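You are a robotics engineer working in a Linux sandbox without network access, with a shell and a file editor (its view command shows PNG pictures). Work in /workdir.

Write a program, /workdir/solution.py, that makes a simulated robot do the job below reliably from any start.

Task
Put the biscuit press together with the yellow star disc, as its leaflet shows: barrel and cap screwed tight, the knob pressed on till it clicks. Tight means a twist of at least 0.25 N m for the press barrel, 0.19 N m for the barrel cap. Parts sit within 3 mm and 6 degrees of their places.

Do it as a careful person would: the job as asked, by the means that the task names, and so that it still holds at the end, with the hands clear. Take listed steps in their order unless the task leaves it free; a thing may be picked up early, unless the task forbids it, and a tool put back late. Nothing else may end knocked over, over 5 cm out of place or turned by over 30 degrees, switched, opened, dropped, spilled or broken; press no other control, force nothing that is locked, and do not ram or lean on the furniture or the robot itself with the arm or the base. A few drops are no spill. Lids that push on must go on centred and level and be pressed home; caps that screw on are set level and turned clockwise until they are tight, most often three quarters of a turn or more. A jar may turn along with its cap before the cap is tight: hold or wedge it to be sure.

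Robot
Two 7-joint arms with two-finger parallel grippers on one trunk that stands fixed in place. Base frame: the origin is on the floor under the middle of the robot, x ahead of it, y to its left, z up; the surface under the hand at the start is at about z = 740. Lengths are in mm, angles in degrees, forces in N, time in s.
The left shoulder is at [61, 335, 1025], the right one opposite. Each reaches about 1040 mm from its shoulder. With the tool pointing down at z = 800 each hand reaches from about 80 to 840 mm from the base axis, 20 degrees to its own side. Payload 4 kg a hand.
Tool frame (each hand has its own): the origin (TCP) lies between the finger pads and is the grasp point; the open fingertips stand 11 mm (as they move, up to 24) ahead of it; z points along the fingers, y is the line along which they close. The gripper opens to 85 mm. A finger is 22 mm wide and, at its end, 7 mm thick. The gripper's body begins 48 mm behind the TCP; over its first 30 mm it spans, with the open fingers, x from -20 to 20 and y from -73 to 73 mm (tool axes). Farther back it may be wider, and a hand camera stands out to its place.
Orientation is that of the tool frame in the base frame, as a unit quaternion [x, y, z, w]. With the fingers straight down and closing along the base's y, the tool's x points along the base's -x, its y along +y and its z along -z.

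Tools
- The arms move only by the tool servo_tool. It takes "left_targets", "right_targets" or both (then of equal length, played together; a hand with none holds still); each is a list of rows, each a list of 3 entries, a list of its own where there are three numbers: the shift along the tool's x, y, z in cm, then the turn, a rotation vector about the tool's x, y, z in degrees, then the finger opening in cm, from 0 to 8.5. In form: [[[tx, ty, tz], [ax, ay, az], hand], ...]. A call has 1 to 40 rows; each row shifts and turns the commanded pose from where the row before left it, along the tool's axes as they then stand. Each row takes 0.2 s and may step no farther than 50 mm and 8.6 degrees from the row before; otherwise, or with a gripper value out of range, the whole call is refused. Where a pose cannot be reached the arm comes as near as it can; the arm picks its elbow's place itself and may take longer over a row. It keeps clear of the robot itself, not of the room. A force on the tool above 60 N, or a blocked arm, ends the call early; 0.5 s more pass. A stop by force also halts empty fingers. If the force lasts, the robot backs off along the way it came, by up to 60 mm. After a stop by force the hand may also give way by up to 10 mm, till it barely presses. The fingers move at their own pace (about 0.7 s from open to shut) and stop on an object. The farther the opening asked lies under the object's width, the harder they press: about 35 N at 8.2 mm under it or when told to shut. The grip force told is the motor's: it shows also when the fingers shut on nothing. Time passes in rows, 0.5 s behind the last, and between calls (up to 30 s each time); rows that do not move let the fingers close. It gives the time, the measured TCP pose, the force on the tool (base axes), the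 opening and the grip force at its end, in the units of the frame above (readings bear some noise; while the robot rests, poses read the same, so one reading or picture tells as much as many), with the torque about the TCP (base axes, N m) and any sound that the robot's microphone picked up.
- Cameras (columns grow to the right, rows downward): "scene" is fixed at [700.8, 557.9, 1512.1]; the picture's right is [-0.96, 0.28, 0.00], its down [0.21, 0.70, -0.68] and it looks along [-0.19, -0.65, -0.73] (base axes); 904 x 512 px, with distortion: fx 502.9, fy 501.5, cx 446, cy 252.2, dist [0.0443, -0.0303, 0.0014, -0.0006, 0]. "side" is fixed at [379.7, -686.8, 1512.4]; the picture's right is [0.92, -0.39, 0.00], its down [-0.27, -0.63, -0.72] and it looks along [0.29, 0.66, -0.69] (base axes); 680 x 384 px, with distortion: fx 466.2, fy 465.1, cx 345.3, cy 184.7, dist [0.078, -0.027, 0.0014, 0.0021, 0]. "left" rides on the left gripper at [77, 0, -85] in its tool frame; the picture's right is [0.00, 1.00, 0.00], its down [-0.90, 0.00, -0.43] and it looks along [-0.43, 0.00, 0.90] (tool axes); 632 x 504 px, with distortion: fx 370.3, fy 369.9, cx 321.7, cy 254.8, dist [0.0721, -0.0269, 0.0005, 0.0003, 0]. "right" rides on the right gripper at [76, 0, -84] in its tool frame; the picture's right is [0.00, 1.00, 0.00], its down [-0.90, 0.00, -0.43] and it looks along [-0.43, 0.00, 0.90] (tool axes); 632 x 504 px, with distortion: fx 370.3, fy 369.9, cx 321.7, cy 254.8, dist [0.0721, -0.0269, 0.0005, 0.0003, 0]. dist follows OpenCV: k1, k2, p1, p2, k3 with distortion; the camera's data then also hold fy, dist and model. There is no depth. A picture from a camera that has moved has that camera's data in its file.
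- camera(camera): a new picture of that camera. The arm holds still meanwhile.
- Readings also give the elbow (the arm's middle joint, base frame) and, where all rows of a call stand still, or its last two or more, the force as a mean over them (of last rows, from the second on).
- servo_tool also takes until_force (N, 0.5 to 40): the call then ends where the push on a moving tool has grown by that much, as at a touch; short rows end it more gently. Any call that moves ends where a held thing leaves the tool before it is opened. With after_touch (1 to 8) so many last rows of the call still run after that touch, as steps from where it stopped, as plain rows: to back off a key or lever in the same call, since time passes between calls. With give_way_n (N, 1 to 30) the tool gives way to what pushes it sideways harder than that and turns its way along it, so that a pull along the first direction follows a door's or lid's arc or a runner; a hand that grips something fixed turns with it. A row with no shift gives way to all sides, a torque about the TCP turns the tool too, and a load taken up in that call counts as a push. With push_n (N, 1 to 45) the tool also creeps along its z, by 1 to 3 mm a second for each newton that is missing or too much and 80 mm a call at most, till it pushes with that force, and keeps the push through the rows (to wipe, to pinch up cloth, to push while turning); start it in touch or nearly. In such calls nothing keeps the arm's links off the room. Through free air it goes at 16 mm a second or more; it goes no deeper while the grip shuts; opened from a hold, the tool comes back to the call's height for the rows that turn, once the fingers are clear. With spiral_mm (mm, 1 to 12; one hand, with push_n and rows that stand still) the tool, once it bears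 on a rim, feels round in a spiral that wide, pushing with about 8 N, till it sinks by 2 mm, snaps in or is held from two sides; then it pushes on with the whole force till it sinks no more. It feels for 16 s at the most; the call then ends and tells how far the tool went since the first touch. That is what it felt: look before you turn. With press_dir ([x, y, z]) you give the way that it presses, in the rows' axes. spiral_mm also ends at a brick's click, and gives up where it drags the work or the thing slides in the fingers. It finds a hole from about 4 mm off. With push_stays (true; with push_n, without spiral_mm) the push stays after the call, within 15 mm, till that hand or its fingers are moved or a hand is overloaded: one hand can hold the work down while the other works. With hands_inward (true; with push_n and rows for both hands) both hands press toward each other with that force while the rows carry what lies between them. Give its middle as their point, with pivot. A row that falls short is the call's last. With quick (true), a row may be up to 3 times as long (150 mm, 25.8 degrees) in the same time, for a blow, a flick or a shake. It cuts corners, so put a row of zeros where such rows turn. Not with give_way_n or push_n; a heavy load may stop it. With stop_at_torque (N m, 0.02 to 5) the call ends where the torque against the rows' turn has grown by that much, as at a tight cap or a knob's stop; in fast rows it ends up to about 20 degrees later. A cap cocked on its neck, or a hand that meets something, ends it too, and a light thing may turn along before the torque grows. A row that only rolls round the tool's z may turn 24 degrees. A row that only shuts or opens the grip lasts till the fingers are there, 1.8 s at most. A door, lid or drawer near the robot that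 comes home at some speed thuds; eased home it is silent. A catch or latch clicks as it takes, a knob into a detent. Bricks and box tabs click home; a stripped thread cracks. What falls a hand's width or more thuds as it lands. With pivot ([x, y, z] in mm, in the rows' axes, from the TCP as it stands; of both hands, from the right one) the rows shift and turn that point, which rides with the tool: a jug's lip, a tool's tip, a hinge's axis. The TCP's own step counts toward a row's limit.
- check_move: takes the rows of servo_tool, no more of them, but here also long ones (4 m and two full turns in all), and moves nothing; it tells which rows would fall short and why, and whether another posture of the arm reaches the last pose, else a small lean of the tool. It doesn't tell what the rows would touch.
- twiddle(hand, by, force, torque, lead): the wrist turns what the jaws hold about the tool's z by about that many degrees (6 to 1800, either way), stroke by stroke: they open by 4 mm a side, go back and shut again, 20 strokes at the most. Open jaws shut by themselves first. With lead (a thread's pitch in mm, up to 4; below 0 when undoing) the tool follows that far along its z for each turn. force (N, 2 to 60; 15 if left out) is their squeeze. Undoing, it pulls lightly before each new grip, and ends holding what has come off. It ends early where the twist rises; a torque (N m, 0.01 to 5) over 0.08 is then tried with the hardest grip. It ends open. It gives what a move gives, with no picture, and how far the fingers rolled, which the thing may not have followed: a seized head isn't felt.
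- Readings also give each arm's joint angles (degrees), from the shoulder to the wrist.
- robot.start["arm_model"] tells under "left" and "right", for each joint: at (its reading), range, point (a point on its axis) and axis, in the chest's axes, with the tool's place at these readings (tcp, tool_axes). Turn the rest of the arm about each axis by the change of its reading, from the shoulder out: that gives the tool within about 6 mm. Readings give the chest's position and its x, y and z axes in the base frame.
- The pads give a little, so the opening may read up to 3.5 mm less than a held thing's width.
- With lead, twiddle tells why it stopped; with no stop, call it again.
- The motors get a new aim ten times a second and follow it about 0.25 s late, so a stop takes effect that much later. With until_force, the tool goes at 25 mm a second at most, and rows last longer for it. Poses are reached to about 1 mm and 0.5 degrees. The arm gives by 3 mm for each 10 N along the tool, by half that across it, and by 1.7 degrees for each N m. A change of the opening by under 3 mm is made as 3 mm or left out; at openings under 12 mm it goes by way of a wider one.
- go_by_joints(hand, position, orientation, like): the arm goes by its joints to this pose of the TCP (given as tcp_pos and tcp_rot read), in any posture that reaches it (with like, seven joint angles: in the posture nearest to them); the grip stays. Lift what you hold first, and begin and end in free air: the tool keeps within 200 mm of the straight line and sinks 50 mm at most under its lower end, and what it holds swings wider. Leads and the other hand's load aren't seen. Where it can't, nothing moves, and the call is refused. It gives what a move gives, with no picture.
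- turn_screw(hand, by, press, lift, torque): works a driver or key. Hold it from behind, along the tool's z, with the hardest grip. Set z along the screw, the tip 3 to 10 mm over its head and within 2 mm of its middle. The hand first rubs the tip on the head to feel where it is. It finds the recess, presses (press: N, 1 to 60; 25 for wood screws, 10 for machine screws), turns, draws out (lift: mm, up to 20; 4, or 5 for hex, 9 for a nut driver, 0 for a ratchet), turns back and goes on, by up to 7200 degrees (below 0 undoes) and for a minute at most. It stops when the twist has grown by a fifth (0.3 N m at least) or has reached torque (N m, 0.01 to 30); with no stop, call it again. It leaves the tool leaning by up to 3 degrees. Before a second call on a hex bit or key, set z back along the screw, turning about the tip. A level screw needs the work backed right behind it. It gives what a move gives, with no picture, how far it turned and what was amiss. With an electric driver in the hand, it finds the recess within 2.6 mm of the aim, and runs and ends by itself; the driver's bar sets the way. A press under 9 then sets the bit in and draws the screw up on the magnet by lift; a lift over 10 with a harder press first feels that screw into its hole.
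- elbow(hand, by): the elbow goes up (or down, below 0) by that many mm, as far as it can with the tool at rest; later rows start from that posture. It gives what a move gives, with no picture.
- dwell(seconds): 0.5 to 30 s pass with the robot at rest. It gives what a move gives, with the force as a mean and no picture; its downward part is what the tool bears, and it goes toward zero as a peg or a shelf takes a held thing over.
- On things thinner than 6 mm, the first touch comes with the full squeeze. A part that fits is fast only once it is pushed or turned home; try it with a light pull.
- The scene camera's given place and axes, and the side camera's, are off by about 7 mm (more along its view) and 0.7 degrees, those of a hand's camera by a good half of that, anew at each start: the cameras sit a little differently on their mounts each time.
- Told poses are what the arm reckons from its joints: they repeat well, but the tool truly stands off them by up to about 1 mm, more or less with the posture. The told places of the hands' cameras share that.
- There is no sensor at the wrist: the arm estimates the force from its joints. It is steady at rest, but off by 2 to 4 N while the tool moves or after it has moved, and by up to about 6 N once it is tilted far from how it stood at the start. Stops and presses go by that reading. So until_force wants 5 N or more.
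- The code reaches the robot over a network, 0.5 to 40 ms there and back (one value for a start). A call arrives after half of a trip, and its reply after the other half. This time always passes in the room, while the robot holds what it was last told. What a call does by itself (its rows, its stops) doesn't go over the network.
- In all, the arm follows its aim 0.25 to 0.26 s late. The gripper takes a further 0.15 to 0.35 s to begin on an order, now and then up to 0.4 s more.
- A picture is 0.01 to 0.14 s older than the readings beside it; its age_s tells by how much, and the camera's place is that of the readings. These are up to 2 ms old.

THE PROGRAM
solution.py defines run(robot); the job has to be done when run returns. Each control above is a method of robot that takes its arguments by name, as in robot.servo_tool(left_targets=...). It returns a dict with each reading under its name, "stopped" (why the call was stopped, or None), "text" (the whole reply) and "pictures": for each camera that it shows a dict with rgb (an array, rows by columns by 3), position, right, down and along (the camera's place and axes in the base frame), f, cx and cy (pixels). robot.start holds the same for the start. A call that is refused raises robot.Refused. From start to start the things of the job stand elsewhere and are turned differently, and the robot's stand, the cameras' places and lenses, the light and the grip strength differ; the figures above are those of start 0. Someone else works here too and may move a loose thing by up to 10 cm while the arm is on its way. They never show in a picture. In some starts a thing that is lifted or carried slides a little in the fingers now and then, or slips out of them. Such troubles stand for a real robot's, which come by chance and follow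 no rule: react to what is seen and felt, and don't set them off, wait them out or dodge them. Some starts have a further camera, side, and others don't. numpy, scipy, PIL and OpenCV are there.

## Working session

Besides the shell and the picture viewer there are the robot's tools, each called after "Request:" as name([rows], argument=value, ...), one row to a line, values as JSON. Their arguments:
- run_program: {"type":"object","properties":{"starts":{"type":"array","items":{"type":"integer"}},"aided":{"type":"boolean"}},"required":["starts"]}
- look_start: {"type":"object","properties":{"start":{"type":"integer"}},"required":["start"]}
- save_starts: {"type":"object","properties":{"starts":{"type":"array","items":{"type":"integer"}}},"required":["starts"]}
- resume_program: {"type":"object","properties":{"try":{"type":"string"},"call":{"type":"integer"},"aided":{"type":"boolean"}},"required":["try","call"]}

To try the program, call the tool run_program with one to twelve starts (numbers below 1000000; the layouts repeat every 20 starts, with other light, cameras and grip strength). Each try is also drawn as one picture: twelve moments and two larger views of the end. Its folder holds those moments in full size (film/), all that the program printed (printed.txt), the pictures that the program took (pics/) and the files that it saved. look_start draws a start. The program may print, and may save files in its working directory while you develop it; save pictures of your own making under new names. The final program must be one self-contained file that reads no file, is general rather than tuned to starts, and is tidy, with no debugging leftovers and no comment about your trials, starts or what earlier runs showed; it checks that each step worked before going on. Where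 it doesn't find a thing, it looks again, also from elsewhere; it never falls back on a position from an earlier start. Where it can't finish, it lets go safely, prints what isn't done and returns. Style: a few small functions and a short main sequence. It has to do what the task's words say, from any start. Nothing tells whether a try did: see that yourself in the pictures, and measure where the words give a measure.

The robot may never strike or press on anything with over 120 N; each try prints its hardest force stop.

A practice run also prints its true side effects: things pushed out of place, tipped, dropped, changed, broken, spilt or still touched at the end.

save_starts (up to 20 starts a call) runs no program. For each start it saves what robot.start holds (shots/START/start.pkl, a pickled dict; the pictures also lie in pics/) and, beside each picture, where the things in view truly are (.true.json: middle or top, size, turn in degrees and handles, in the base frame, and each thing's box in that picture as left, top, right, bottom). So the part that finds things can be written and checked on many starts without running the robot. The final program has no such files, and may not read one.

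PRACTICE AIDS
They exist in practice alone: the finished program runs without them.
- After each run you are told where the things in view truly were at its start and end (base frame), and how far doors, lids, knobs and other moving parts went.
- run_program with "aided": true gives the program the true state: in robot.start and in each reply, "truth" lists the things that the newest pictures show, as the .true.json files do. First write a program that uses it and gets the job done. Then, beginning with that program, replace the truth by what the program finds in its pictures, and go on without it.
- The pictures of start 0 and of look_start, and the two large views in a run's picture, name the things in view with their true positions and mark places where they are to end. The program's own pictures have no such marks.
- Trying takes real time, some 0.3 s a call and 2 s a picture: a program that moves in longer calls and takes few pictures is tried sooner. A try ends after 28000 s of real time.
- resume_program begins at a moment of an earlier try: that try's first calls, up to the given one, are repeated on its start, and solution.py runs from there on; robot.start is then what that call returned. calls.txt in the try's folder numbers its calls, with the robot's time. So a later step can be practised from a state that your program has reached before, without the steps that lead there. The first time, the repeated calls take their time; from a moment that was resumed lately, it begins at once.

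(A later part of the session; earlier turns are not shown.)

```bash
cd /workdir; cat src/30_arm.py src/40_table.py
```

```text
# ---------------------------------------------------------------- one arm

class Arm:
    UPPER, FORE, WRIST, NEAREST, FARTHEST = 420, 314, 309.5, 335, 724
    AT_EASE = [-23, 17, 0, 97, 0, 66, 84]

    def __init__(self, robot, side):
        self.robot, self.side, self.reply = robot, side, robot.start
        self.sign = 1 if side == 'left' else -1
        self.table, self.asked = 740.0, 85.0
        self.shoulder = np.array([61, 335 * self.sign, 1025 - self.table])
        self.mount = self.pose.inv() @ camera_pose(robot.start['pictures'][side], self.table)
        self.camera_error, self.camera_doubt = Pose([0, 0, 0]), 7
        self.part = self.hold = None
        self.hold_unsure = self.clicked = False
        self.parking = Pose([440, 500 * self.sign, 275], hand_turn(120 * self.sign))

    def read(self, name):
        return np.array(self.reply[f'{self.side}_{name}'], float)

    @property
    def pose(self):
        return Pose(self.read('tcp_pos') - UP * self.table, Rotation.from_quat(self.read('tcp_rot')).as_matrix())

    @property
    def opening(self):
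        return float(self.read('gripper_width'))

    @property
    def joints(self):
        return self.read('joint angles')

    @property
    def tangled(self):
        """Whether shoulder or wrist has flipped over, or a joint is at its end."""
        return min(self.joints[1], self.joints[5]) < 0 or np.abs(self.joints).max() > 173

    @property
    def pinch(self):
        """The point of the held part's axis that lies between the pads, in the tool frame."""
        return self.hold.p + self.hold.axis * ((UP * (fingertip(self.part.width) - 10) - self.hold.p) @ self.hold.axis)

    def grips(self, width):
        return width - 4 < self.opening < width + 3

    def boxes(self, opening=None):
        """The hand, with what it holds."""
        boxes = hand_boxes(self.asked if opening is None else opening)
        if not self.part:
            return boxes
        held = (self.hold @ body_of(self.part)).reshape(-1, 16, 3)
        return np.concatenate([hand_boxes(self.part.width), np.stack([held.min(1), held.max(1)], 1)])

    def look(self):
        return View(self.robot.camera(camera=self.side)['pictures'][self.side], self)

    def stretch(self, tool):
        return tool.p - self.WRIST * tool.axis - self.shoulder

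    def elbow_for(self, tool):
        """The elbow at its highest, from the shoulder."""
        out = self.stretch(tool)
        length = np.linalg.norm(out)
        lift = np.arccos(np.clip((self.UPPER ** 2 + length ** 2 - self.FORE ** 2) / (2 * self.UPPER * length), -1, 1))
        return spin(unit(np.cross(out, UP)) * np.degrees(lift)) @ out * self.UPPER / length

    def wrist(self, tool):
        """Twist, bend and roll of the wrist with the elbow at its highest. The last joint reads 180 less the roll."""
        out, across = self.stretch(tool), tool.R[:, 1]
        forearm = out - self.elbow_for(tool)
        hinge = np.cross(forearm, tool.axis)
        roll = self.sign * bearing([across @ hinge, np.cross(across, hinge) @ tool.axis])
        return angle(np.cross(UP, out), hinge), angle(forearm, tool.axis), (roll + 20) % 360 - 20

    def reaches(self, tool):
        out = self.stretch(tool)
        if not self.NEAREST < np.linalg.norm(out) < self.FARTHEST or self.elbow_for(tool) @ unit(flat(out)) < 50:
            return False
        twist, bend, roll = self.wrist(tool)
        return twist < 110 and 25 < bend < 112 and 0 < roll < 320

    def effort(self, tool):
        """A rough price for taking this pose: travel, lean and joints near their ends count."""
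        stretch, (twist, bend, roll) = np.linalg.norm(self.stretch(tool)), self.wrist(tool)
        return (np.linalg.norm(tool.p - self.pose.p) / 100 + abs(roll + self.joints[6] - 180) / 80 + abs(roll - 150) / 40
                + angle(tool.axis, -UP) / 3 + max(stretch - 670, 400 - stretch, 0) / 10 + max(twist - 45, 0) / 4
                + max(55 - bend, bend - 95, 0) / 2 + max(30 - roll, roll - 295, 0) / 2)

    def drawn_in(self, tool):
        """The pose, pulled level toward the shoulder as far as the arm's length demands."""
        out = self.stretch(tool)
        over = np.linalg.norm(flat(out)) - np.sqrt((self.FARTHEST + 3) ** 2 - out[2] ** 2)
        return tool.shifted(-unit(flat(out)) * max(over, 0))

    def between(self, start, goal, step, turn):
        """Poses from after start up to goal, turning the way round that the wrist can follow."""
        ends = []
        for tool in (start, goal):
            lean = swing(-UP, tool.axis)
            yaw = bearing(spin(-lean) @ -tool.R[:, 0])
            wound = bearing(tool.p - self.shoulder) + self.sign * self.wrist(tool)[2]
            ends.append(np.r_[tool.p, yaw + 360 * round((wound - yaw) / 360), lean])
        change = ends[1] - ends[0]
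        count = int(max(np.linalg.norm(change[:3]) / step, np.linalg.norm(change[3:]) / turn)) + 1
        way = [ends[0] + change * i / count for i in range(1, count)]
        return [self.drawn_in(Pose(x[:3], spin(x[4:]) @ hand_turn(x[3]))) for x in way] + [goal]

    def rows(self, goals, step=38, turn=7.5, longest=(48, 8.4)):
        rows, last = [], self.pose
        for goal in goals:
            for pose in self.between(last, goal, step, turn):
                change, last = last.inv() @ pose, pose
                shift, rotvec = change.p, rotvec_of(change.R)
                count = int(max(np.linalg.norm(shift) / longest[0], np.linalg.norm(rotvec) / longest[1])) + 1
                for i in range(count):
                    rows.append([list(spin(rotvec * i / count).T @ shift / count / 10), list(rotvec / count), self.asked / 10])
            rows.append([[0, 0, 0], [0, 0, 0], self.asked / 10])
        return rows

    def can(self, goals):
        rows = self.rows(goals, 140, 28, (999, 99))[:40]
        return 'every row is in reach' in self.robot.check_move(**{self.side + '_targets': rows})['text']

    def send(self, rows, **stops):
        """Plays the rows; tells whether they were stopped."""
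        for i in range(0, len(rows), 40):
            self.reply = self.robot.servo_tool(**{self.side + '_targets': rows[i:i + 40]}, **stops)
            self.clicked |= bool(re.search('heard.*(snap|click)', self.reply['text']))
            if self.part and not self.grips(self.part.width):
                raise Trouble(f'the {self.part.name} slipped out of the fingers')
            if self.reply['stopped']:
                return True
        return False

    def move(self, *goals, within=3, step=38, **stops):
        """Goes through the goals, and for the last one again if it is missed by that many mm."""
        for _ in range(2):
            if self.send(self.rows(goals, step), **stops):
                raise Trouble(f'the {self.side} arm was stopped: {self.reply["stopped"]}')
            goals = goals[-1:]
            if not within < apart(self.pose, goals[0]) < 25:
                break
        if apart(self.pose, goals[0]) > 8:
            raise Trouble(f'the {self.side} arm fell short')

    def trim(self, goal, within=0.55):
        """The joints move in small jerks: inches on till the tool, or the underside of what it holds, is in place."""
        point = self.hold.p if self.part else np.zeros(3)
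        for _ in range(8):
            off = goal @ point - self.pose @ point
            if np.linalg.norm(off * [1, 1, 0.6]) < within:
                break
            self.send(self.rows([self.pose.shifted(off / 2)]))

    def unwind(self, joint):
        """Rolls the wrist to this reading of its last joint."""
        by = self.sign * (joint - self.joints[6])
        count = int(abs(by) / 20) + 1
        self.send([[[0, 0, 0], [0, 0, by / count], self.asked / 10]] * count)

    def rise(self, by):
        self.send(self.rows([self.drawn_in(self.pose.shifted(UP * by))], step=20))

    def touch(self, depth, force=6):
        """Lowers the tool till it meets something; tells whether it did."""
        return self.send(self.rows([self.pose.shifted(-UP * depth)], step=max(1.5, depth / 38)), until_force=force)

    def lower(self, expected, depth):
        """Lowers the tool till it bears, twice if it stops over the expected height; tells whether it got there."""
        end = self.pose.p[2] - depth
        self.touch(depth)
        if self.pose.p[2] > expected:
            self.touch(self.pose.p[2] - end)
        return self.pose.p[2] <= expected

    def torque(self):
        """The twist about the vertical that the tool bears at rest."""
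        self.reply = self.robot.dwell(seconds=0.5)
        return self.read('ft_torque')[2]

    def fingers(self, opening):
        self.asked = float(np.clip(opening, 0, 85))
        self.send([[[0, 0, 0], [0, 0, 0], self.asked / 10]])
        self.send([[[0, 0, 0], [0, 0, 0], self.asked / 10]])

    def let_go(self, opening):
        self.part = self.hold = None
        self.fingers(opening)

    def raise_elbow(self):
        """The elbow drifts down as the arm moves about; this brings it back up."""
        if abs(self.joints[2]) > 25:
            self.reply = self.robot.elbow(hand=self.side, by=300)

    def untangle(self):
        """Goes high and then to the parking place, in the posture that leaves the joints most room."""
        self.rise(max(290 - self.pose.p[2], 0))
        place, turn = self.parking.p + UP * self.table, Rotation.from_matrix(self.parking.R).as_quat()
        with contextlib.suppress(self.robot.Refused):
            self.reply = self.robot.go_by_joints(hand=self.side, position=list(place), orientation=list(turn), like=self.AT_EASE)


# ---------------------------------------------------------------- the table: what is where, and the ways over it

LOOKOUTS = ((630, -240), (630, 130), (480, -60), (740, -60), (540, -400), (480, 240), (740, -330), (740, 260), (340, 0))
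SURE = 0.68


def price(arm, tool, boxes, points):
    """The arm's effort for this pose, and more for coming near the points or the leaflets."""
    if not arm.reaches(tool) or (tool @ corners(boxes[:11]))[:, 2].min() < 0.5:
        return np.inf
    return arm.effort(tool) + 200 / (gap(boxes, tool, points) + 1) + overreach(boxes, tool) / 3


class Table:
    def __init__(self, robot):
        self.arms = [Arm(robot, 'left'), Arm(robot, 'right')]
        self.troubles = Trouble, robot.Refused
        self.first_views = [View(robot.start['pictures'][arm.side], arm) for arm in self.arms]
        self.places, self.clutter = {}, np.zeros((0, 3))
        self.hints, self.doubted = [], set()       # where lost parts were last; parts that a glance has missed
        self.fallen = set()                        # parts that have been dropped and may lean on something
        self.chosen, self.unlucky = [], []         # the tool pose last chosen; those after which trouble came
        self.site, self.fitted = None, []          # where the press is built; the parts on the foot
        self.together = False                      # both hands are at the press
        self.ends_known = self.threaded = False    # it is known which end of the barrel goes down; it has taken the thread

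    def other(self, arm):
        return self.arms[arm is self.arms[0]]

    def missing(self):
        elsewhere = [*self.places, *self.fitted, *(arm.part for arm in self.arms)]
        return [part for part in PARTS if part not in elsewhere]

    def lose(self, part, near):
        self.places.pop(part, None)
        self.hints.append(flat(near))
        self.ends_known &= part is not BARREL

    def seat(self, part):
        return self.places[FOOT].shifted(UP * part.seat)

    def things(self, but=()):
        """(part, pose) of all parts on the table, the fitted ones included."""
        things = list(self.places.items()) + [(part, self.seat(part)) for part in self.fitted if FOOT in self.places]
        return [thing for thing in things if thing[0] not in but]

    def model(self, part, whole=False):
        """What to look for. With the barrel on, the foot is no longer open; from afar it shows along with the cap."""
        covered = BARREL in self.fitted or BARREL in self.places and self.places[BARREL].p[2] > 100
        if part is not FOOT or not covered:
            return part
        cap = tuple((z + CAP.seat + 2.5, r) for z, r in CAP.pieces[0])
        return FOOT._replace(name='press', pieces=FOOT.pieces + (cap,) * (whole and CAP in self.fitted))

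    def search(self, view, part):
        return search(view, self.model(part, whole=True), part in self.fallen)

    def obstacles(self, but=()):
        return np.concatenate([self.clutter] + [pose @ body_of(part) for part, pose in self.things(but)])

    def unblocked(self, view, arm, part, pose):
        """The view without what stands between the camera and this part."""
        def distance(thing):
            return np.linalg.norm(middle_of(*thing) - view.camera.p)

        others = self.things([part] + [inner for inner in self.fitted[:3] if part is FOOT])
        held = [(arm.part, view.tool @ arm.hold)] if arm.part else []
        return view.behind(held + [thing for thing in others if distance(thing) < distance((part, pose))])

    def look(self, arm):
        """Takes a picture, brings the places of the parts in it up to date and drops those that are gone."""
        view = arm.look()
        for part, pose in list(self.places.items()):
            model, part_view = self.model(part), self.unblocked(view, arm, part, pose)
            if in_view(part_view, model, pose) < 0.7 or np.linalg.norm(pose.p - view.camera.p) > 450:
                continue
            sight = refit(part_view, model, pose, 15 + view.doubt)
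            if sight.score < (0.85 if part in self.fallen else SURE):
                sights = [s for s in self.search(view, part) if np.linalg.norm(s.pose.p - pose.p) < 190]
                sight = sights[0] if sights and sights[0].score > 0.82 else sight
            if sight.score > 0.6:
                self.places[part] = sight.pose
            elif sight.score < 0.3 and part not in self.doubted:
                self.doubted.add(part)
                self.lose(part, pose.p)
        return view

    def see(self, arm, view, part, least=0.6):
        """The exact pose of a part that should be in this view."""
        if self.missing():
            raise Trouble(f'the {self.missing()[0].name} is no longer where it was')
        pose = self.places[part]
        sight = refit(self.unblocked(view, arm, part, pose), self.model(part), pose, 8 + 2 * view.doubt)
        if sight.score < least or sight.share < 0.3:
            self.lose(part, pose.p)
            raise Trouble(f'the {part.name} is not seen where it was')
        self.places[part] = sight.pose
        return sight.pose

    def find(self, arm, part, least=0.6):
        return self.see(arm, self.look(arm), part, least)

    def route(self, arm, goal, opening=None):
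        """Up, over and down to the goal, no higher than the things on the way demand or the other hand allows."""
        other, boxes = self.other(arm), arm.boxes(opening)
        hand = other.pose @ np.concatenate([np.linspace(*corners(box).reshape(2, 4, 3), 6) for box in other.boxes()]).reshape(-1, 3)
        points = np.concatenate([self.obstacles(), hand])
        floor = max([190 if part in (FOOT, PLUNGER, BARREL) else 60 for part in self.missing()], default=0)
        ends = raised = [arm.pose, goal]
        allowed = max(overreach(boxes, end) for end in ends) + 5
        for z in range(50, 400, 25):
            higher = [arm.drawn_in(end.shifted(UP * max(z - end.p[2], 0))) for end in ends]
            if any(gap(boxes, tool, hand) < min(gap(boxes, end, hand), 20) for tool, end in zip(higher, ends)):
                break
            raised = higher
            if all(gap(boxes, tool, points) > 22 and (tool @ corners(boxes))[:, 2].min() > floor + 25
                   and overreach(boxes, tool) < allowed for tool in raised[:1] + arm.between(*raised, 25, 12)):
                break
        return [tool for tool, end in zip(raised, ends) if tool.p[2] > end.p[2] + 1] + [goal]

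    def park(self, arm):
        if apart(arm.pose, arm.parking) > 30:
            arm.move(*self.route(arm, arm.parking), within=8)
            arm.raise_elbow()

    def make_way(self, arm):
        if not self.together:
            self.park(self.other(arm))

    def untangle(self, arm):
        for each in (self.other(arm), arm):
            with contextlib.suppress(*self.troubles):
                self.park(each)
        arm.untangle()

    def go(self, arm, goal, opening=None):
        self.make_way(arm)
        way = self.route(arm, goal, max(arm.asked, opening or 0))
        if opening is not None:
            arm.asked = opening
        arm.move(*way, within=6)
        arm.raise_elbow()

    def choose(self, options, what):
        """The cheapest of the (price, arm, poses, ...) options whose poses the arm can really go through."""
        def total(option):
            return option[0] + sum(max(25 - apart(option[2][-1], tool) / 3, 0) for tool in self.unlucky)

        for arm in self.arms:
            if arm.tangled and not arm.part:
                self.untangle(arm)
        for _, arm, poses, *rest in sorted((option for option in options if option[0] < np.inf), key=total)[:16]:
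            self.make_way(arm)
            if arm.can(self.route(arm, poses[0]) + list(poses[1:])):
                self.chosen = poses[-1:]
                return arm, poses, *rest
        raise Trouble(f'there is no way to {what}')

    def look_over(self, spot, earlier):
        """Looks at a spot from high up, from another side than the earlier views."""
        options = []
        for arm, yaw, lean in itertools.product(self.arms, range(0, 360, 20), (0, 15, -15, 30, -30)):
            R = hand_turn(yaw, lean)
            camera = np.r_[spot[:2], 0] - R @ unit(np.array([-0.28, 0, 1])) * 400
            tool = Pose(camera - R @ arm.mount.p, R)
            if arm.reaches(tool) and tool.p[2] > 240 and not overreach(arm.boxes(), tool):
                same = sum(max(150 - np.linalg.norm(camera - view.camera.p), 0) for view in earlier)
                options.append((arm.effort(tool) + same / 5 + 40 * bool(arm.part), arm, [tool]))
        arm, (tool,) = self.choose(options, 'look over the table')
        self.go(arm, tool, None if arm.part else 85)
        view = self.look(arm)
        return view.behind([(arm.part, view.tool @ arm.hold)] if arm.part else [])

    def survey(self):
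        """Looks for the missing parts till each shows at the same place in two pictures."""
        views, self.first_views, guesses = self.first_views, [], {part: [] for part in PARTS}
        spots = itertools.cycle(LOOKOUTS)
        for turn in range(12):
            unsure = [self.weigh(part, guesses[part], views) for part in self.missing()]
            if not self.missing():
                self.hints.clear()
                return self.note_clutter(views)
            unsure = [spot for spot in unsure if spot is not None and turn >= 2 and turn % 3]
            spot = self.hints.pop() if self.hints else unsure[0] if unsure else next(spots)
            views.append(self.look_over(np.clip(spot[:2], (330, -450), (760, 350)), views))
        raise Trouble(f'the {self.missing()[0].name} is nowhere to be seen')

    def weigh(self, part, guesses, views):
        """Tests all guesses for a part in all views. Places the part, or gives the spot worth another look."""
        model = self.model(part, whole=True)
        for view in views:
            if ('searched', part) not in view.maps:
                view.maps['searched', part] = True
                guesses += [(s.pose, {}) for s in self.search(view, part) if s.score > 0.55 and not any(
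                    np.linalg.norm(flat(middle_of(part, s.pose) - middle_of(*thing))) < 25 for thing in self.things())]
        for (pose, sights), view in itertools.product(guesses, views):
            if view not in sights:
                sights[view] = refit(view, model, pose, 12 + 2 * view.doubt)
        support = [sum(s.share * (s.score - 0.45 - np.linalg.norm(s.pose.p - pose.p) / 120 - 0.1 * (pose.axis[2] < -0.7))
                       for s in sights.values() if s.share > 0.6) for pose, sights in guesses]
        if max(support, default=0) <= 0:
            return None
        pose, sights = guesses[np.argmax(support)]
        good = [s for s in sights.values() if s.share > 0.6 and s.score > SURE]
        if len(good) > 1:
            self.places[part] = max(good, key=lambda s: s.score * s.share).pose
            return None
        return middle_of(part, pose)

    def note_clutter(self, views):
        """Keeps the spots where something coloured lies that is no part of the press."""
        if len(self.clutter) or not views:
            return
        votes = np.zeros(SPOTS.shape[:2])
        for view in views:
            chroma, shown = view.from_above(np.ptp(view.rgb, axis=2) / (view.rgb.max(2) + 25), 15)
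            votes += np.where(chroma > 0.17, 1, -0.9) * shown
        spots = SPOTS[::2, ::2][cv2.morphologyEx(np.uint8(votes > 0), cv2.MORPH_OPEN, np.ones((3, 3)))[::2, ::2] > 0]
        for part, pose in self.things():
            body = pose @ body_of(part)
            spots = spots[np.linalg.norm(spots[:, None] - flat(body), axis=2).min(1) > (4 if part is DISC else 22)]
        self.clutter = spots + UP * 22 * (spots[:, :1] < 760)
```

```bash
cd /workdir; cat src/50_handling.py src/60_steps.py; cat dev/exp.py dev/footer.py dev/build.sh
```

```text
# ---------------------------------------------------------------- taking a part and putting it down

def grip_on(part, yaw, lean, height=None, over=None):
    """The tool's pose in the part's frame: fingers on both sides of the axis, leaned against it."""
    R = hand_turn(yaw, lean)
    return Pose(UP * (height or part.grip) - R[:, 2] * (fingertip(part.width) - (over or part.over)), R)


def grips_on(part, pose):
    """(extra price, grip) for all ways to take the part: from its top if it stands, else as near to that as can be."""
    def all_round(leans, *shape):
        return [grip_on(part, yaw, lean, *shape) for yaw in range(0, 360, 10) for lean in leans]

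    def across(leans, *shape):
        return [(abs(lean) / 3 + abs(skew) / 2, grip_on(part, yaw + skew, lean, *shape))
                for yaw, skew, lean in itertools.product((0, 180), (0, 8, -8), leans)]

    nearly_straight = (0, 8, -8, 16, -16, 26, -26)
    if part is DISC and not at_rest(part, pose):
        return [(3 * (8 - over), grip) for over in (8, 6, 4, 2) for grip in all_round(nearly_straight, part.grip, over)]
    if pose.axis[2] > 0.7:
        return [(0, grip) for grip in all_round((-35, -48) if part is BARREL else nearly_straight)]
    if pose.axis[2] < -0.7:
        grips = all_round((145, 132), 13, 10) if part is BARREL else all_round((135, -135), height_of(part) - 17, 11)
        return [(10, grip) for grip in grips]
    slanted = (35, -35, 48, -48, 60, -60)
    if part is BARREL:
        square = [option for height in (30, 58, 85) for option in across((90, -90), height)]
        return across((-35, -48)) + [(extra + 20, grip) for extra, grip in across((35, 48, 60, -60)) + square]
    return across(slanted, 70, 4) + across(slanted, 45, 4) if part is PLUNGER else across(slanted, 17, 11)


def opening_for(part):
    return min(part.width + (16 if part is DISC else 26), 85)


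def ways_to_take(table, part, pose, points):
    """Options to take the part that lies so. The barrel's ends look alike, so either may be taken for its top."""
    poses, options = [pose] + [pose @ END_FOR_END] * (part is BARREL and not table.ends_known), []
    for pose in poses:
        for arm, (extra, grip) in itertools.product(table.arms, grips_on(part, pose)):
            tool = pose @ grip
            if arm.part in (None, part) and tool.axis[2] < -0.3:
                cost = extra + price(arm, tool, hand_boxes(opening_for(part)), points)
                options.append((cost, arm, [arm.drawn_in(tool.shifted(UP * 55)), tool], pose, grip))
    return options


def pick(table, part):
    """Takes the part off the table and gives the arm that holds it."""
    options = ways_to_take(table, part, table.places[part], table.obstacles([part]))
    arm, (above, planned), table.places[part], grip = table.choose(options, f'take the {part.name}')
    table.go(arm, above, opening_for(part))
    tool = table.find(arm, part) @ grip
    if apart(tool, planned) > 25:
        raise Trouble(f'the {part.name} does not lie as it did')
    arm.move(arm.drawn_in(tool.shifted(UP * 28)))
    arm.move(tool, step=5, until_force=10)
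    arm.trim(tool, 0.8)
    if apart(arm.pose, table.find(arm, part, least=0.4) @ grip) > 5:
        raise Trouble(f'the {part.name} is not between the fingers')
    arm.fingers(part.width - 9)
    if not arm.grips(part.width):
        raise Trouble(f'the fingers did not close on the {part.name}')
    pose = table.places.pop(part)
    arm.part, arm.hold, arm.hold_unsure = part, arm.pose.inv() @ pose, part is DISC and not at_rest(part, pose)
    if part is DISC and pose.p[2] > 18:
        table.clutter = np.concatenate([table.clutter, pose @ rings([(-5, 20)], 16)])
    arm.hold = arm.hold.turned(swing(arm.hold.axis, arm.hold.axis * [1, 0, 1]), arm.pinch).shifted(-Y * arm.pinch[1])
    arm.rise(25)
    return arm


def measure_hold(arm, view):
    """Finds how the part now sits in the fingers."""
    part, tool = arm.part, view.tool
    held, best = tool @ arm.hold, Sight(None, 0, 0)
    for tilt, drop in itertools.product((0, 6, -6, 14, -14, 25, -25), (0, 6)):
        guess = held.turned(tool.R[:, 1] * tilt, tool @ arm.pinch).shifted(-UP * drop)
        sight = fit(view, part, guess, [4, 0.6, 4, 0.6, 5, 0.6], tool.R, reach=9)
        best = max(best, sight, key=score_of)
        if best.score > 0.8:
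            break
    if best.score > 0.4:
        arm.hold = tool.inv() @ best.pose
    arm.hold_unsure = best.score <= 0.4


def carrying(arm, spot, yaw, axis=-UP):
    """The tool's pose that has the held part's underside at the spot; upright, unless another axis is asked for."""
    R = hand_turn(yaw) @ spin(swing(arm.hold.axis, axis))
    return Pose(spot - R @ arm.hold.p, R)


def free_spots(table, but=()):
    """(price, spot) for bare spots in front of the robot, the roomiest first."""
    points = flat(table.obstacles(but))
    spots = [np.array([x, y, 0.0]) for x in range(400, 620, 20) for y in range(-200, 201, 20)]
    room = [np.linalg.norm(points - spot, axis=1).min(initial=150) for spot in spots]
    return sorted(((1500 / (r + 1) + np.linalg.norm(spot - [480, 0, 0]) / 15, spot) for r, spot in zip(room, spots)),
                  key=lambda entry: entry[0])


def set_down(table, arm, spots):
    """Stands the held part on one of the (price, spot) entries. If it can't stand, it is laid ready for a better grip."""
    part, points, options = arm.part, table.obstacles(), []
    upright = angle(arm.hold.axis, -UP) < 72
    axis, z = (-UP, 0) if upright else (X * np.sign(arm.hold.axis[0]), radius_of(part))

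    def resting(tool):
        pose = tool @ arm.hold
        return Pose(flat(pose.p) + UP * z, spin(UP * bearing(pose.axis)) @ spin(Y * 90 * (not upright)))

    for (extra, spot), yaw in itertools.product(spots, range(0, 360, 20)):
        tool = carrying(arm, spot + UP * (z + 2), yaw, axis)
        cost = extra + price(arm, tool, arm.boxes(), points)
        if cost < np.inf and not upright:
            cost += min(way[0] for way in ways_to_take(table, part, resting(tool), points))
        options.append((cost, arm, [tool.shifted(UP * 25), tool], spot, yaw))
    _, (above, _), spot, yaw = table.choose(options, f'set the {part.name} down')
    table.go(arm, above)
    view = table.look(arm)
    if upright and not arm.camera_doubt:
        measure_hold(arm, view)
    arm.move(carrying(arm, spot + UP * (z + 18), yaw, axis))
    arm.lower(arm.pose.p[2] - 16, 24)
    table.places[part] = resting(arm.pose)
    arm.let_go(part.width + 24)
    arm.rise(45)


def put_aside(table, arm):
    set_down(table, arm, free_spots(table)[:48:6])


def well_held(arm):
    """Whether the part is held from above, so that the camera shows its underside."""
    return not arm.hold_unsure and angle(arm.hold.axis, -UP) < (56 if arm.part is BARREL and arm.hold.axis[0] < 0 else 32)


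def fetch(table, part):
    """Gives an arm that holds the part well, which may take putting it down and a new grip."""
    arm = next((arm for arm in table.arms if arm.part is part), None)
    if arm and arm.tangled:
        put_aside(table, arm)
    for _ in range(4):
        arm = arm if arm and arm.part else pick(table, part)
        if well_held(arm):
            return arm
        put_aside(table, arm)
    raise Trouble(f'the {part.name} can not be held well')


# ---------------------------------------------------------------- the steps

# entry: height of the part's underside where it meets the press; loose: where it comes to rest before it is made fast,
# give or take play; top: height to be felt when it is home, with the fingers open by feeler; twist: N m to tighten it.
Joint = namedtuple('Joint', 'entry loose play top feeler twist')
JOINTS = {DISC: Joint(25, 12, 0, 17, 0, 0), BARREL: Joint(28, 21.8, 1.6, 132, 36, 0.38),
          PLUNGER: Joint(132, 17, 15, 164, 0, 0), CAP: Joint(164, 127, 10, 136, 36, 0.32),
          KNOB: Joint(164, 155, 4.5, 183, 0, 0)}
RIM = 25


def upright_at(table, arms, spot, opening, what):
    """An arm and a clear pose for it with the fingers straight down at the spot."""
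    tools, points = [Pose(spot, hand_turn(yaw)) for yaw in range(0, 360, 15)], table.obstacles([FOOT] + table.fitted)
    arm, (tool,) = table.choose([(price(arm, tool, hand_boxes(opening), points), arm, [tool])
                                 for arm in arms for tool in tools], what)
    return arm, tool


def feel_table(table, arm):
    """Touches the bare table to learn its height as this arm reckons it."""
    _, tool = upright_at(table, [arm], free_spots(table)[0][1] + UP * 45, 0, 'feel the table')
    table.go(arm, tool, 0)
    arm.lower(fingertip(0) + 2, 40)
    height = arm.pose.p[2] - fingertip(0)
    arm.rise(30)
    if abs(height) > 15:
        raise Trouble('the table is not felt where it is seen')
    arm.table += height


def holds_on_foot(table, spot, but):
    """Options to hold the foot from the side, low enough to leave the top to the other hand."""
    points, options = table.obstacles(but), []
    for arm, heading in itertools.product(table.arms, range(30, 150, 10)):
        R = hand_turn(180 - arm.sign * heading, 66)
        tool = Pose(spot + UP * 17.5 - 14 * R[:, 2], R)
        back = tool.shifted(-65 * tool.axis)
        cost = price(arm, tool, hand_boxes(76), points) + price(arm, back, hand_boxes(76), points)
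        options.append((cost / 2, arm, [back, tool]))
    return options


def place_foot(table):
    """Stands the empty foot where both arms get at it and nothing is in their way, unless it is there."""
    if table.fitted or table.site and FOOT in table.places and np.linalg.norm(table.places[FOOT].p - table.site.p) < 20:
        return
    spots = [(extra + abs(spot[1]) / 15 + min(hold[0] for hold in holds_on_foot(table, spot, [FOOT, DISC, BARREL])), spot)
             for extra, spot in free_spots(table, [FOOT])[:40]]
    set_down(table, fetch(table, FOOT), sorted(spots, key=lambda entry: entry[0])[:3])
    table.site = table.places[FOOT]


def calibrate(table, arm):
    """Learns how the hand's camera really sits, from views of the foot from all round."""
    place_foot(table)
    sightings, shift = [], (0, 25, -25, 45)[len(table.unlucky) % 4]
    for roll, height, aside in ((60, 140, 60), (60, 55, 0), (150, 70, -35), (240, 55, 0), (240, 140, 60)):
        foot = table.places[FOOT].p
        R = hand_turn(bearing(foot - arm.shoulder) + arm.sign * (roll + shift))
        tool = Pose(foot + UP * height + R[:, 1] * aside, R)
        while gap(hand_boxes(85), tool, table.obstacles()) < 15:
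            tool = tool.shifted(UP * 10)
        table.go(arm, tool, 85)
        view = table.look(arm)
        pose = table.see(arm, view, FOOT)
        sightings.append((table.unblocked(view, arm, FOOT, pose), pose))
    error, table.places[FOOT], residual = camera_error_from(sightings)
    if residual > 2.5:
        raise Trouble('the views of the foot do not agree')
    arm.camera_error, arm.camera_doubt = error, 0


def feel_in(arm, foot, yaw):
    """Lowers the held part into the press, trying spots round its axis till the part goes in.

    The barrel gets one try: if its thread has caught, lifting it would take the foot along.
    """
    joint = JOINTS[arm.part]
    for hop in [0 * X] + [spin(UP * (a + 20 * r)) @ X * r for r in (1.3, 2.6) for a in range(0, 360, 60)]:
        start = carrying(arm, foot + hop + UP * (joint.entry + 3), yaw)
        arm.move(start, step=5, until_force=10)
        arm.trim(start)
        home = start.p[2] - 3 - (joint.entry - joint.loose)
        if arm.lower(home + joint.play, start.p[2] - home + 5) or arm.part is BARREL:
            return arm.rise(0.8)
        arm.rise(start.p[2] - arm.pose.p[2])
    raise Trouble(f'the {arm.part.name} does not go in')


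def hold_in_mouth(arm, foot, yaw):
    """Brings the disc to where it drops into the foot: the fingers don't fit in and stay just over the rim."""
    tool = carrying(arm, foot + UP * RIM, yaw)
    tool = tool.shifted(UP * (RIM + 0.5 - (tool @ corners(hand_boxes(DISC.width)))[:, 2].min()))
    arm.move(tool.shifted(UP * 3), step=5, until_force=10)
    arm.trim(tool.shifted(UP * 3), 0.8)
    arm.trim(tool, 0.5)


def insert(table, part):
    """Brings the part over the press, sees how it sits in the fingers, lowers it and lets go of it there."""
    arm, joint, options = fetch(table, part), JOINTS[part], []
    foot, points = table.places[FOOT].p, table.obstacles([FOOT] + table.fitted)
    for yaw, side in itertools.product(range(0, 360, 15), (65, -65)):
        home = carrying(arm, foot + UP * joint.loose, yaw)
        aside = carrying(arm, foot + UP * (joint.entry + 25), yaw).shifted(flat(home.R @ [-20, side, -110]))
        cost = price(arm, home, arm.boxes(), points) + price(arm, aside, arm.boxes(), points)
        options.append((cost, arm, [aside, home], yaw))
    _, (aside, _), yaw = table.choose(options, f'bring the {part.name} to the press')
    table.go(arm, aside)
    view = table.look(arm)
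    measure_hold(arm, view)
    if not well_held(arm):
        raise Trouble(f'the {part.name} does not sit well in the fingers')
    planned, foot = foot, table.see(arm, view, FOOT).p
    if np.linalg.norm(foot - planned) > 20:
        raise Trouble('the foot has moved')
    arm.move(carrying(arm, foot + UP * (joint.entry + 12), yaw))
    (hold_in_mouth if part is DISC else feel_in)(arm, foot, yaw)
    arm.let_go(part.width + 14)
    table.fitted.append(part)
    arm.rise(40)


def feel_top(table, part, force=6):
    """Presses on the top of the press and tells by how much it stands too high."""
    joint = JOINTS[part]
    level = joint.top + fingertip(joint.feeler)
    clear = max(joint.top, 164 * (PLUNGER in table.fitted), RIM) + 40
    arm, tool = upright_at(table, table.arms, table.places[FOOT].p + UP * (clear + 24), 36, 'feel the press')
    table.go(arm, tool, 60)
    over = Pose(table.find(arm, FOOT).p + UP * (clear + 10), tool.R)
    arm.asked = joint.feeler
    arm.move(over)
    arm.fingers(joint.feeler)
    arm.lower(level + joint.loose - part.seat + 1.2, arm.pose.p[2] - level + 6)
    if force > 6:
        arm.touch(30, force)
    height = arm.pose.p[2] - level
    arm.rise(clear - joint.top)
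    return height


def settle(table, part, off):
    """Closes the fingers round a part that is caught on the press from three sides, so that it drops in."""
    spot = table.places[FOOT].p + UP * max(part.seat + off, RIM + 0.5) + grip_on(part, 0, 0).p
    arm, tool = upright_at(table, table.arms, spot, 76, f'settle the {part.name}')
    table.go(arm, tool.shifted(UP * 50), part.width + 20)
    tool = Pose(table.find(arm, FOOT).p + UP * spot[2], tool.R)
    for turn in (0, 60, -60):
        arm.move(tool.turned(UP * turn, tool.p), step=5, until_force=10)
        arm.trim(tool)
        arm.fingers(part.width - 5)
        arm.fingers(part.width + 20)
    arm.rise(50)


def twist_tight(table, turner, holder, part):
    """Turns the part till it stops, then on in small steps till the holding hand feels the whole twist."""
    twist, start, joint = JOINTS[part].twist, turner.pose, turner.joints[6]
    for _ in range(4):
        turner.reply = turner.robot.twiddle(hand=turner.side, by=1200, force=20, torque=twist - 0.05, lead=2.5)
        turner.asked = turner.opening
        table.threaded |= 'the twist' in turner.reply['text']
        turner.unwind(joint)
        turner.move(start)
        turner.trim(start)
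        turner.fingers(0)
        rest = holder.torque()
        felt = any(not turner.send([[[0, 0, 0], [0, 0, 0.75], 0]] * 2) and rest - holder.torque() > twist for _ in range(12))
        turner.fingers(part.width + 14)
        turner.move(start)
        if felt:
            return
    raise Trouble(f'the {part.name} does not get tight')


def screw(table, part):
    """One hand holds the foot while the other screws the part tight from above."""
    options, foot = [], table.places[FOOT].p
    height = JOINTS[part].top + (3 if part is BARREL else 7)
    for (cost, holder, poses), flip in itertools.product(holds_on_foot(table, foot, [FOOT] + table.fitted), (45, 225)):
        turner, yaw = table.other(holder), bearing(poses[1].axis) + flip
        sweep = [Pose(foot + UP * height, hand_turn(yaw - by)) for by in (0, 65, 130)]
        cost += max(price(turner, tool, hand_boxes(72), table.obstacles([FOOT] + table.fitted)) for tool in sweep)
        options.append((cost, holder, poses, sweep[0]))
    holder, (back, side), top = table.choose(options, f'hold the foot for the {part.name}')
    turner = table.other(holder)
    table.go(turner, top.shifted(UP * 75), 76)
    moved = table.find(turner, FOOT).p - foot
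    top, back, side = top.shifted(moved), back.shifted(moved), side.shifted(moved)
    table.together = True
    table.go(holder, back, 76)
    off = table.find(holder, FOOT).p - foot - moved
    if np.linalg.norm(off) > 8:
        raise Trouble('the foot has moved')
    side = side.shifted(side.R[:, 1] * (off @ side.R[:, 1]))
    holder.move(side, step=8, until_force=12)
    holder.trim(side, 0.8)
    holder.fingers(0)
    if not holder.grips(FOOT.width):
        raise Trouble('the fingers did not close on the foot')
    turner.move(top.shifted(UP * 40))
    turner.move(top, step=6, until_force=10)
    turner.trim(top)
    twist_tight(table, turner, holder, part)
    withdraw(table)


def withdraw(table):
    """Opens the empty hands and draws them back along their fingers, the upper one first."""
    for arm in sorted(table.arms, key=lambda arm: -arm.pose.p[2]):
        if arm.part and not arm.grips(arm.part.width):
            spot = flat((arm.pose @ arm.hold).p)
            if FOOT in table.places and np.linalg.norm(spot - table.places[FOOT].p) < 20:
                table.fitted.append(arm.part)
            else:
                table.lose(arm.part, spot)
            table.fallen.add(arm.part)
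            arm.part = None
        if arm.pose.p[2] < 230:
            if not arm.part:
                arm.let_go(max(arm.asked, arm.opening + 14))
            arm.send(arm.rows([arm.drawn_in(arm.pose.shifted(65 * (UP if arm.part else -arm.pose.axis)))], step=20))
    table.together = False


def fit_part(table, part):
    """Puts the part in, feels that it sits, makes it fast in the way that it takes and feels that it is home."""
    joint = JOINTS[part]
    place_foot(table)
    if part not in table.fitted:
        table.arms[0].clicked = table.arms[1].clicked = False
        insert(table, part)
    off = feel_top(table, part)
    if off < -2.5:
        table.fitted.remove(part)
        table.lose(part, table.places[FOOT].p)
        raise Trouble(f'the {part.name} is not in the press')
    if part is BARREL and off < 2.4 and not table.threaded:
        table.fitted.remove(part)
        table.places[part], table.ends_known = table.seat(part) @ END_FOR_END, True
        raise Trouble('the barrel does not meet the thread, so its other end goes down')
    if off > joint.loose - part.seat + 2:
        settle(table, part, off)
        raise Trouble(f'the {part.name} was caught {off:.0f} mm over its place')
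    if joint.twist:
        screw(table, part)
    if joint.loose > part.seat and abs(feel_top(table, part, 28 if part is KNOB else 6)) > 2:
        raise Trouble(f'the {part.name} has not gone home')
    if part is KNOB and not any(arm.clicked for arm in table.arms):
        raise Trouble('the knob has not clicked')


def attempt(table, step, *arguments):
    """Does a step; after a trouble it draws back, finds everything anew and tries again in another way."""
    table.unlucky = []
    for turn in range(10):
        try:
            if turn:
                withdraw(table)
            if table.missing():
                table.survey()
            return step(table, *arguments)
        except table.troubles as trouble:
            print(f'Trouble: {trouble}.')
            table.unlucky += table.chosen
    raise Trouble


def stand_back(table):
    """Puts down what is still held and takes both hands away."""
    with contextlib.suppress(*table.troubles):
        withdraw(table)
    for arm in table.arms:
        with contextlib.suppress(*table.troubles):
            if arm.part:
                put_aside(table, arm)
        with contextlib.suppress(*table.troubles):
            table.park(arm)


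def run(robot):
    table, to_do = Table(robot), list(PARTS[1:])
    with contextlib.suppress(*table.troubles):
        for arm in table.arms:
            arm.untangle()
        for step, arm in itertools.product((feel_table, calibrate), table.arms):
            attempt(table, step, arm)
        while to_do:
            attempt(table, fit_part, to_do[0])
            to_do.pop(0)
    stand_back(table)
    print(f'Not done: {", ".join(part.name for part in to_do)}.' if to_do else 'The press is put together.')
import random as _rnd
_done=set()
def _offset(f):
    def g(arm,foot,yaw):
        if arm.part in (DISC,BARREL) and arm.part not in _done:
            _done.add(arm.part); r=_rnd.Random(int(foot[0]*100))
            d=spin(UP*r.uniform(0,360))@X*r.choice((2,3,4,6)); foot=foot+d; print('offset',arm.part.name,d.round(1))
        return f(arm,foot,yaw)
    return g
feel_in=_offset(feel_in); hold_in_mouth=_offset(hold_in_mouth)
_fit=fit_part
def fit_part(table,part):
    if part in (DISC,BARREL): _fit(table,part)


# ================= development logging (not part of the final program) =================
import time as _time, pickle as _pickle, traceback as _tb
np.set_printoptions(precision=1, suppress=True, linewidth=220)
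_NAMES={'foot':'biscuit press foot','press':'biscuit press foot','yellow disc':'yellow star disc','barrel':'press barrel','plunger':'press plunger','cap':'barrel cap','knob':'plunger knob'}
class _D: t=0; truth=[]; log=None; views=[]; depth=0; n=0; calls=0; table=None
def _L(*a):
    if _D.log is None: _D.log=open('log.txt','w')
    print('%6.1f c%d'%(_D.t,_D.calls),'  '*_D.depth,*a,file=_D.log,flush=True)
def _tr(part):
    for t in _D.truth:
        if t['name']==_NAMES[part.name]: return t
def _cmp(part,pose):
    t=_tr(part)
    if not t: return ''
    p=[q for q in PARTS if _NAMES[q.name]==t['name']][0]
    return 'err %s true %s tilt %s yaw %s'%(middle_of(p,pose)+UP*740-t['centre'],t['centre'],t['tilt'],t['yaw'])
def _ps(p): return '%s yaw %.0f lean %.1f'%(p.p,bearing(spin(swing(p.axis,-UP))@-p.R[:,0]),angle(p.axis,-UP))
_STD=('time','left_','right_','chest','right joints','left joints')
def _extra(r): return ' | '.join(l for l in r['text'].split('\n') if not l.startswith(_STD))[:400]
class _Robot:
    def __init__(s,r): s._r=r; s.start=r.start; s.Refused=r.Refused
    def __getattr__(s,k):
        f=getattr(s._r,k)
        def g(**kw):
            try: r=f(**kw)
            except s.Refused as e: _L('REFUSED',k,e); raise
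            _D.calls+=1
            if 'time' in r: _D.t=r['time']
            if k=='camera':
                _D.truth=r.get('truth') or []
                if isinstance(_D.truth,dict): _D.truth=_D.truth['things']
            elif k=='check_move':
                if 'every row is in reach' not in r['text']: _L('check',list(kw)[0][:1],r['text'].replace('\n',' ')[:260])
            else:
                sd='left' if 'left_targets' in kw or kw.get('hand')=='left' else 'right'
                if k=='dwell': _L('dwell T',r['left_ft_torque'],r['right_ft_torque'],'F',r['left_wrist_force'],r['right_wrist_force'],_extra(r))
                else:
                    p=Pose(np.array(r[sd+'_tcp_pos'])-UP*740,Rotation.from_quat(r[sd+'_tcp_rot']).as_matrix())
                    _L('.',sd[0].upper(),k[:5],len(kw.get(sd+'_targets',[])),{a:b for a,b in kw.items() if 'targets' not in a and a not in('hand','position','orientation','like')} or '',_ps(p),'w',r[sd+'_gripper_width'],'F',r[sd+'_wrist_force'],'J',np.array(r[sd+'_joint angles']).round().astype(int),'ez',round(r[sd+'_elbow'][2]-740),_extra(r).replace('the force on the tool changed by as much as was asked; the commanded pose now','force')[:300])
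            return r
        return g
def _wrap(owner,name,before=None,after=None):
    f=owner[name] if isinstance(owner,dict) else getattr(owner,name)
    def g(*a,**k):
        if before: _L('>',name,before(*a,**k))
        _D.depth+=bool(before)
        try: r=f(*a,**k)
        except Trouble as e:
            if not hasattr(e,'seen'): e.seen=1; _L('TROUBLE in',name,e)
            raise
        finally: _D.depth-=bool(before)
        if after:
            m=after(r,*a,**k)
            if m is not None: _L('=',name,m)
        return r
    if isinstance(owner,dict): owner[name]=g
    else: setattr(owner,name,g)
def _nm(*a,**k): return ' '.join(getattr(x,'name',getattr(x,'side','')) for x in a if isinstance(x,(Part,Arm)))
_G=globals()
for _n in ('pick','set_down','feel_table','place_foot','calibrate','insert','screw','withdraw','fit_part','settle'): _wrap(_G,_n,_nm)
_wrap(_G,'feel_top',_nm,lambda r,*a:'%.1f'%r)
_wrap(Table,'survey',_nm,lambda r,t,*a:'; '.join('%s %s ax %s'%(p.name,q.p,q.axis) for p,q in t.places.items())+' clutter %d'%len(t.clutter))
_wrap(Table,'lose',None,lambda r,t,p,near:'LOST %s %s'%(p.name,near))
_wrap(Table,'see',None,lambda r,t,arm,v,p,*a:'%s %s score %.2f share %.2f %s'%(p.name,r.p,_D.last.score,_D.last.share,_cmp(p,r)))
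def _keep(r,*a): _D.last=r
_wrap(_G,'refit',None,_keep)
def _keepfit(r,*a,**k): _D.fits.append(r.score)
_D.fits=[]
_wrap(_G,'fit',None,_keepfit)
def _mh0(arm,v): _D.fits=[]; _D.h0=arm.hold; return ''
_wrap(_G,'measure_hold',_mh0,lambda r,arm,v:'%s moved %s (underside %s) turned %s scores %s %s'%(arm.part.name,arm.hold@(UP*arm.part.grip)-_D.h0@(UP*arm.part.grip),arm.hold.p-_D.h0.p,swing(_D.h0.axis,arm.hold.axis),' '.join('%.2f'%x for x in _D.fits),_cmp(arm.part,v.tool@arm.hold)))
_wrap(_G,'camera_error_from',None,lambda r,*a:'%s %s foot %s res %.2f'%(r[0].p,np.round(rotvec_of(r[0].R),2).tolist(),r[1].p,r[2]))
_View=View.__init__
def _view(self,picture,arm):
    _View(self,picture,arm)
    t=_D.table
    e=dict(n=len(_D.views),call=_D.calls,side=arm.side,pic={k:v for k,v in picture.items() if k!='rgb'},png=cv2.imencode('.png',picture['rgb'])[1].tobytes(),table=arm.table,w=arm.opening,error=(arm.camera_error.p,arm.camera_error.R),mount=(arm.mount.p,arm.mount.R),doubt=arm.camera_doubt,truth=_D.truth,part=arm.part and arm.part.name,hold=arm.part and (arm.hold.p,arm.hold.R),places={p.name:(q.p,q.R) for p,q in t.places.items()},fitted=[p.name for p in t.fitted])
    _D.views.append(e); _L('view',e['n'],arm.side)
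View.__init__=_view
_Table=Table.__init__
def _table(self,robot): _D.table=self; self.places={}; self.fitted=[]; _Table(self,robot)
Table.__init__=_table
_run=run
def run(robot):
    t0=_time.process_time()
    try: _run(_Robot(robot))
    except Exception: _L(_tb.format_exc()); print(_tb.format_exc()[-700:])
    finally:
        _pickle.dump(_D.views,open('views.pkl','wb')); print('t=%.0f calls=%d views=%d cpu=%.0f'%(_D.t,_D.calls,len(_D.views),_time.process_time()-t0))
#!/bin/bash
# build.sh [final] [extra.py]: concatenates the pieces into solution.py
cd /workdir
cat src/[0-9]*.py > solution.py
if [ "$1" != final ]; then cat dev/footer.py "$@" >> solution.py; fi
python3 -c "import solution" && wc -l solution.py; rm -rf __pycache__
```

```bash
cd /workdir; ls runs | tail -20; ls runs/031_start117; cat runs/031_start117/printed.txt; cat dev/lg.sh; dev/lg.sh 031_start117 'insert|offset|feel_top|settle|TROUBLE|LOST|survey|force' 90 220
```

```text
026_start108
027_start108
028_start108
029_start108
030_start108
030_start117
030_start118
030_start119
030_start120
030_start121
030_start122
030_start123
030_start124
030_start125
031_start117
031_start118
031_start119
031_start121
031_start122
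031_start125
calls.txt
film
film.png
log.txt
pics
printed.txt
solution.py
views.pkl
offset yellow disc [-3.4 -2.2  0. ]
Trouble: the yellow disc was caught 7 mm over its place.
offset barrel [ 5.9 -1.3  0. ]
Trouble: the barrel is not in the press.
Trouble: the barrel is nowhere to be seen.
Trouble: the barrel is nowhere to be seen.
Trouble: the barrel is nowhere to be seen.
Trouble: the barrel is nowhere to be seen.
Trouble: the barrel is nowhere to be seen.
Trouble: the barrel is nowhere to be seen.
Trouble: the barrel is not seen where it was.
Trouble: the barrel is nowhere to be seen.
Trouble: the barrel is nowhere to be seen.
Not done: barrel, plunger, cap, knob.
t=1063 calls=575 views=134 cpu=271
#!/bin/bash
# lg.sh run [from-pattern] [lines] [width]: the log, compact
f=/workdir/runs/$1/log.txt
sed -n "/${2:-view 0 }/,\$p" $f | sed -e 's/stopped in row \([0-9]*\) (\(left\|right\) hand): force lies on the row.s line, as far along as the tool got/STOP \1/' -e "s/{'until_force': \([0-9]*\)}/uf\1/" -e 's/  */ /g' -e 's/ servo / /' | head -${3:-100} | cut -c1-${4:-200}
```

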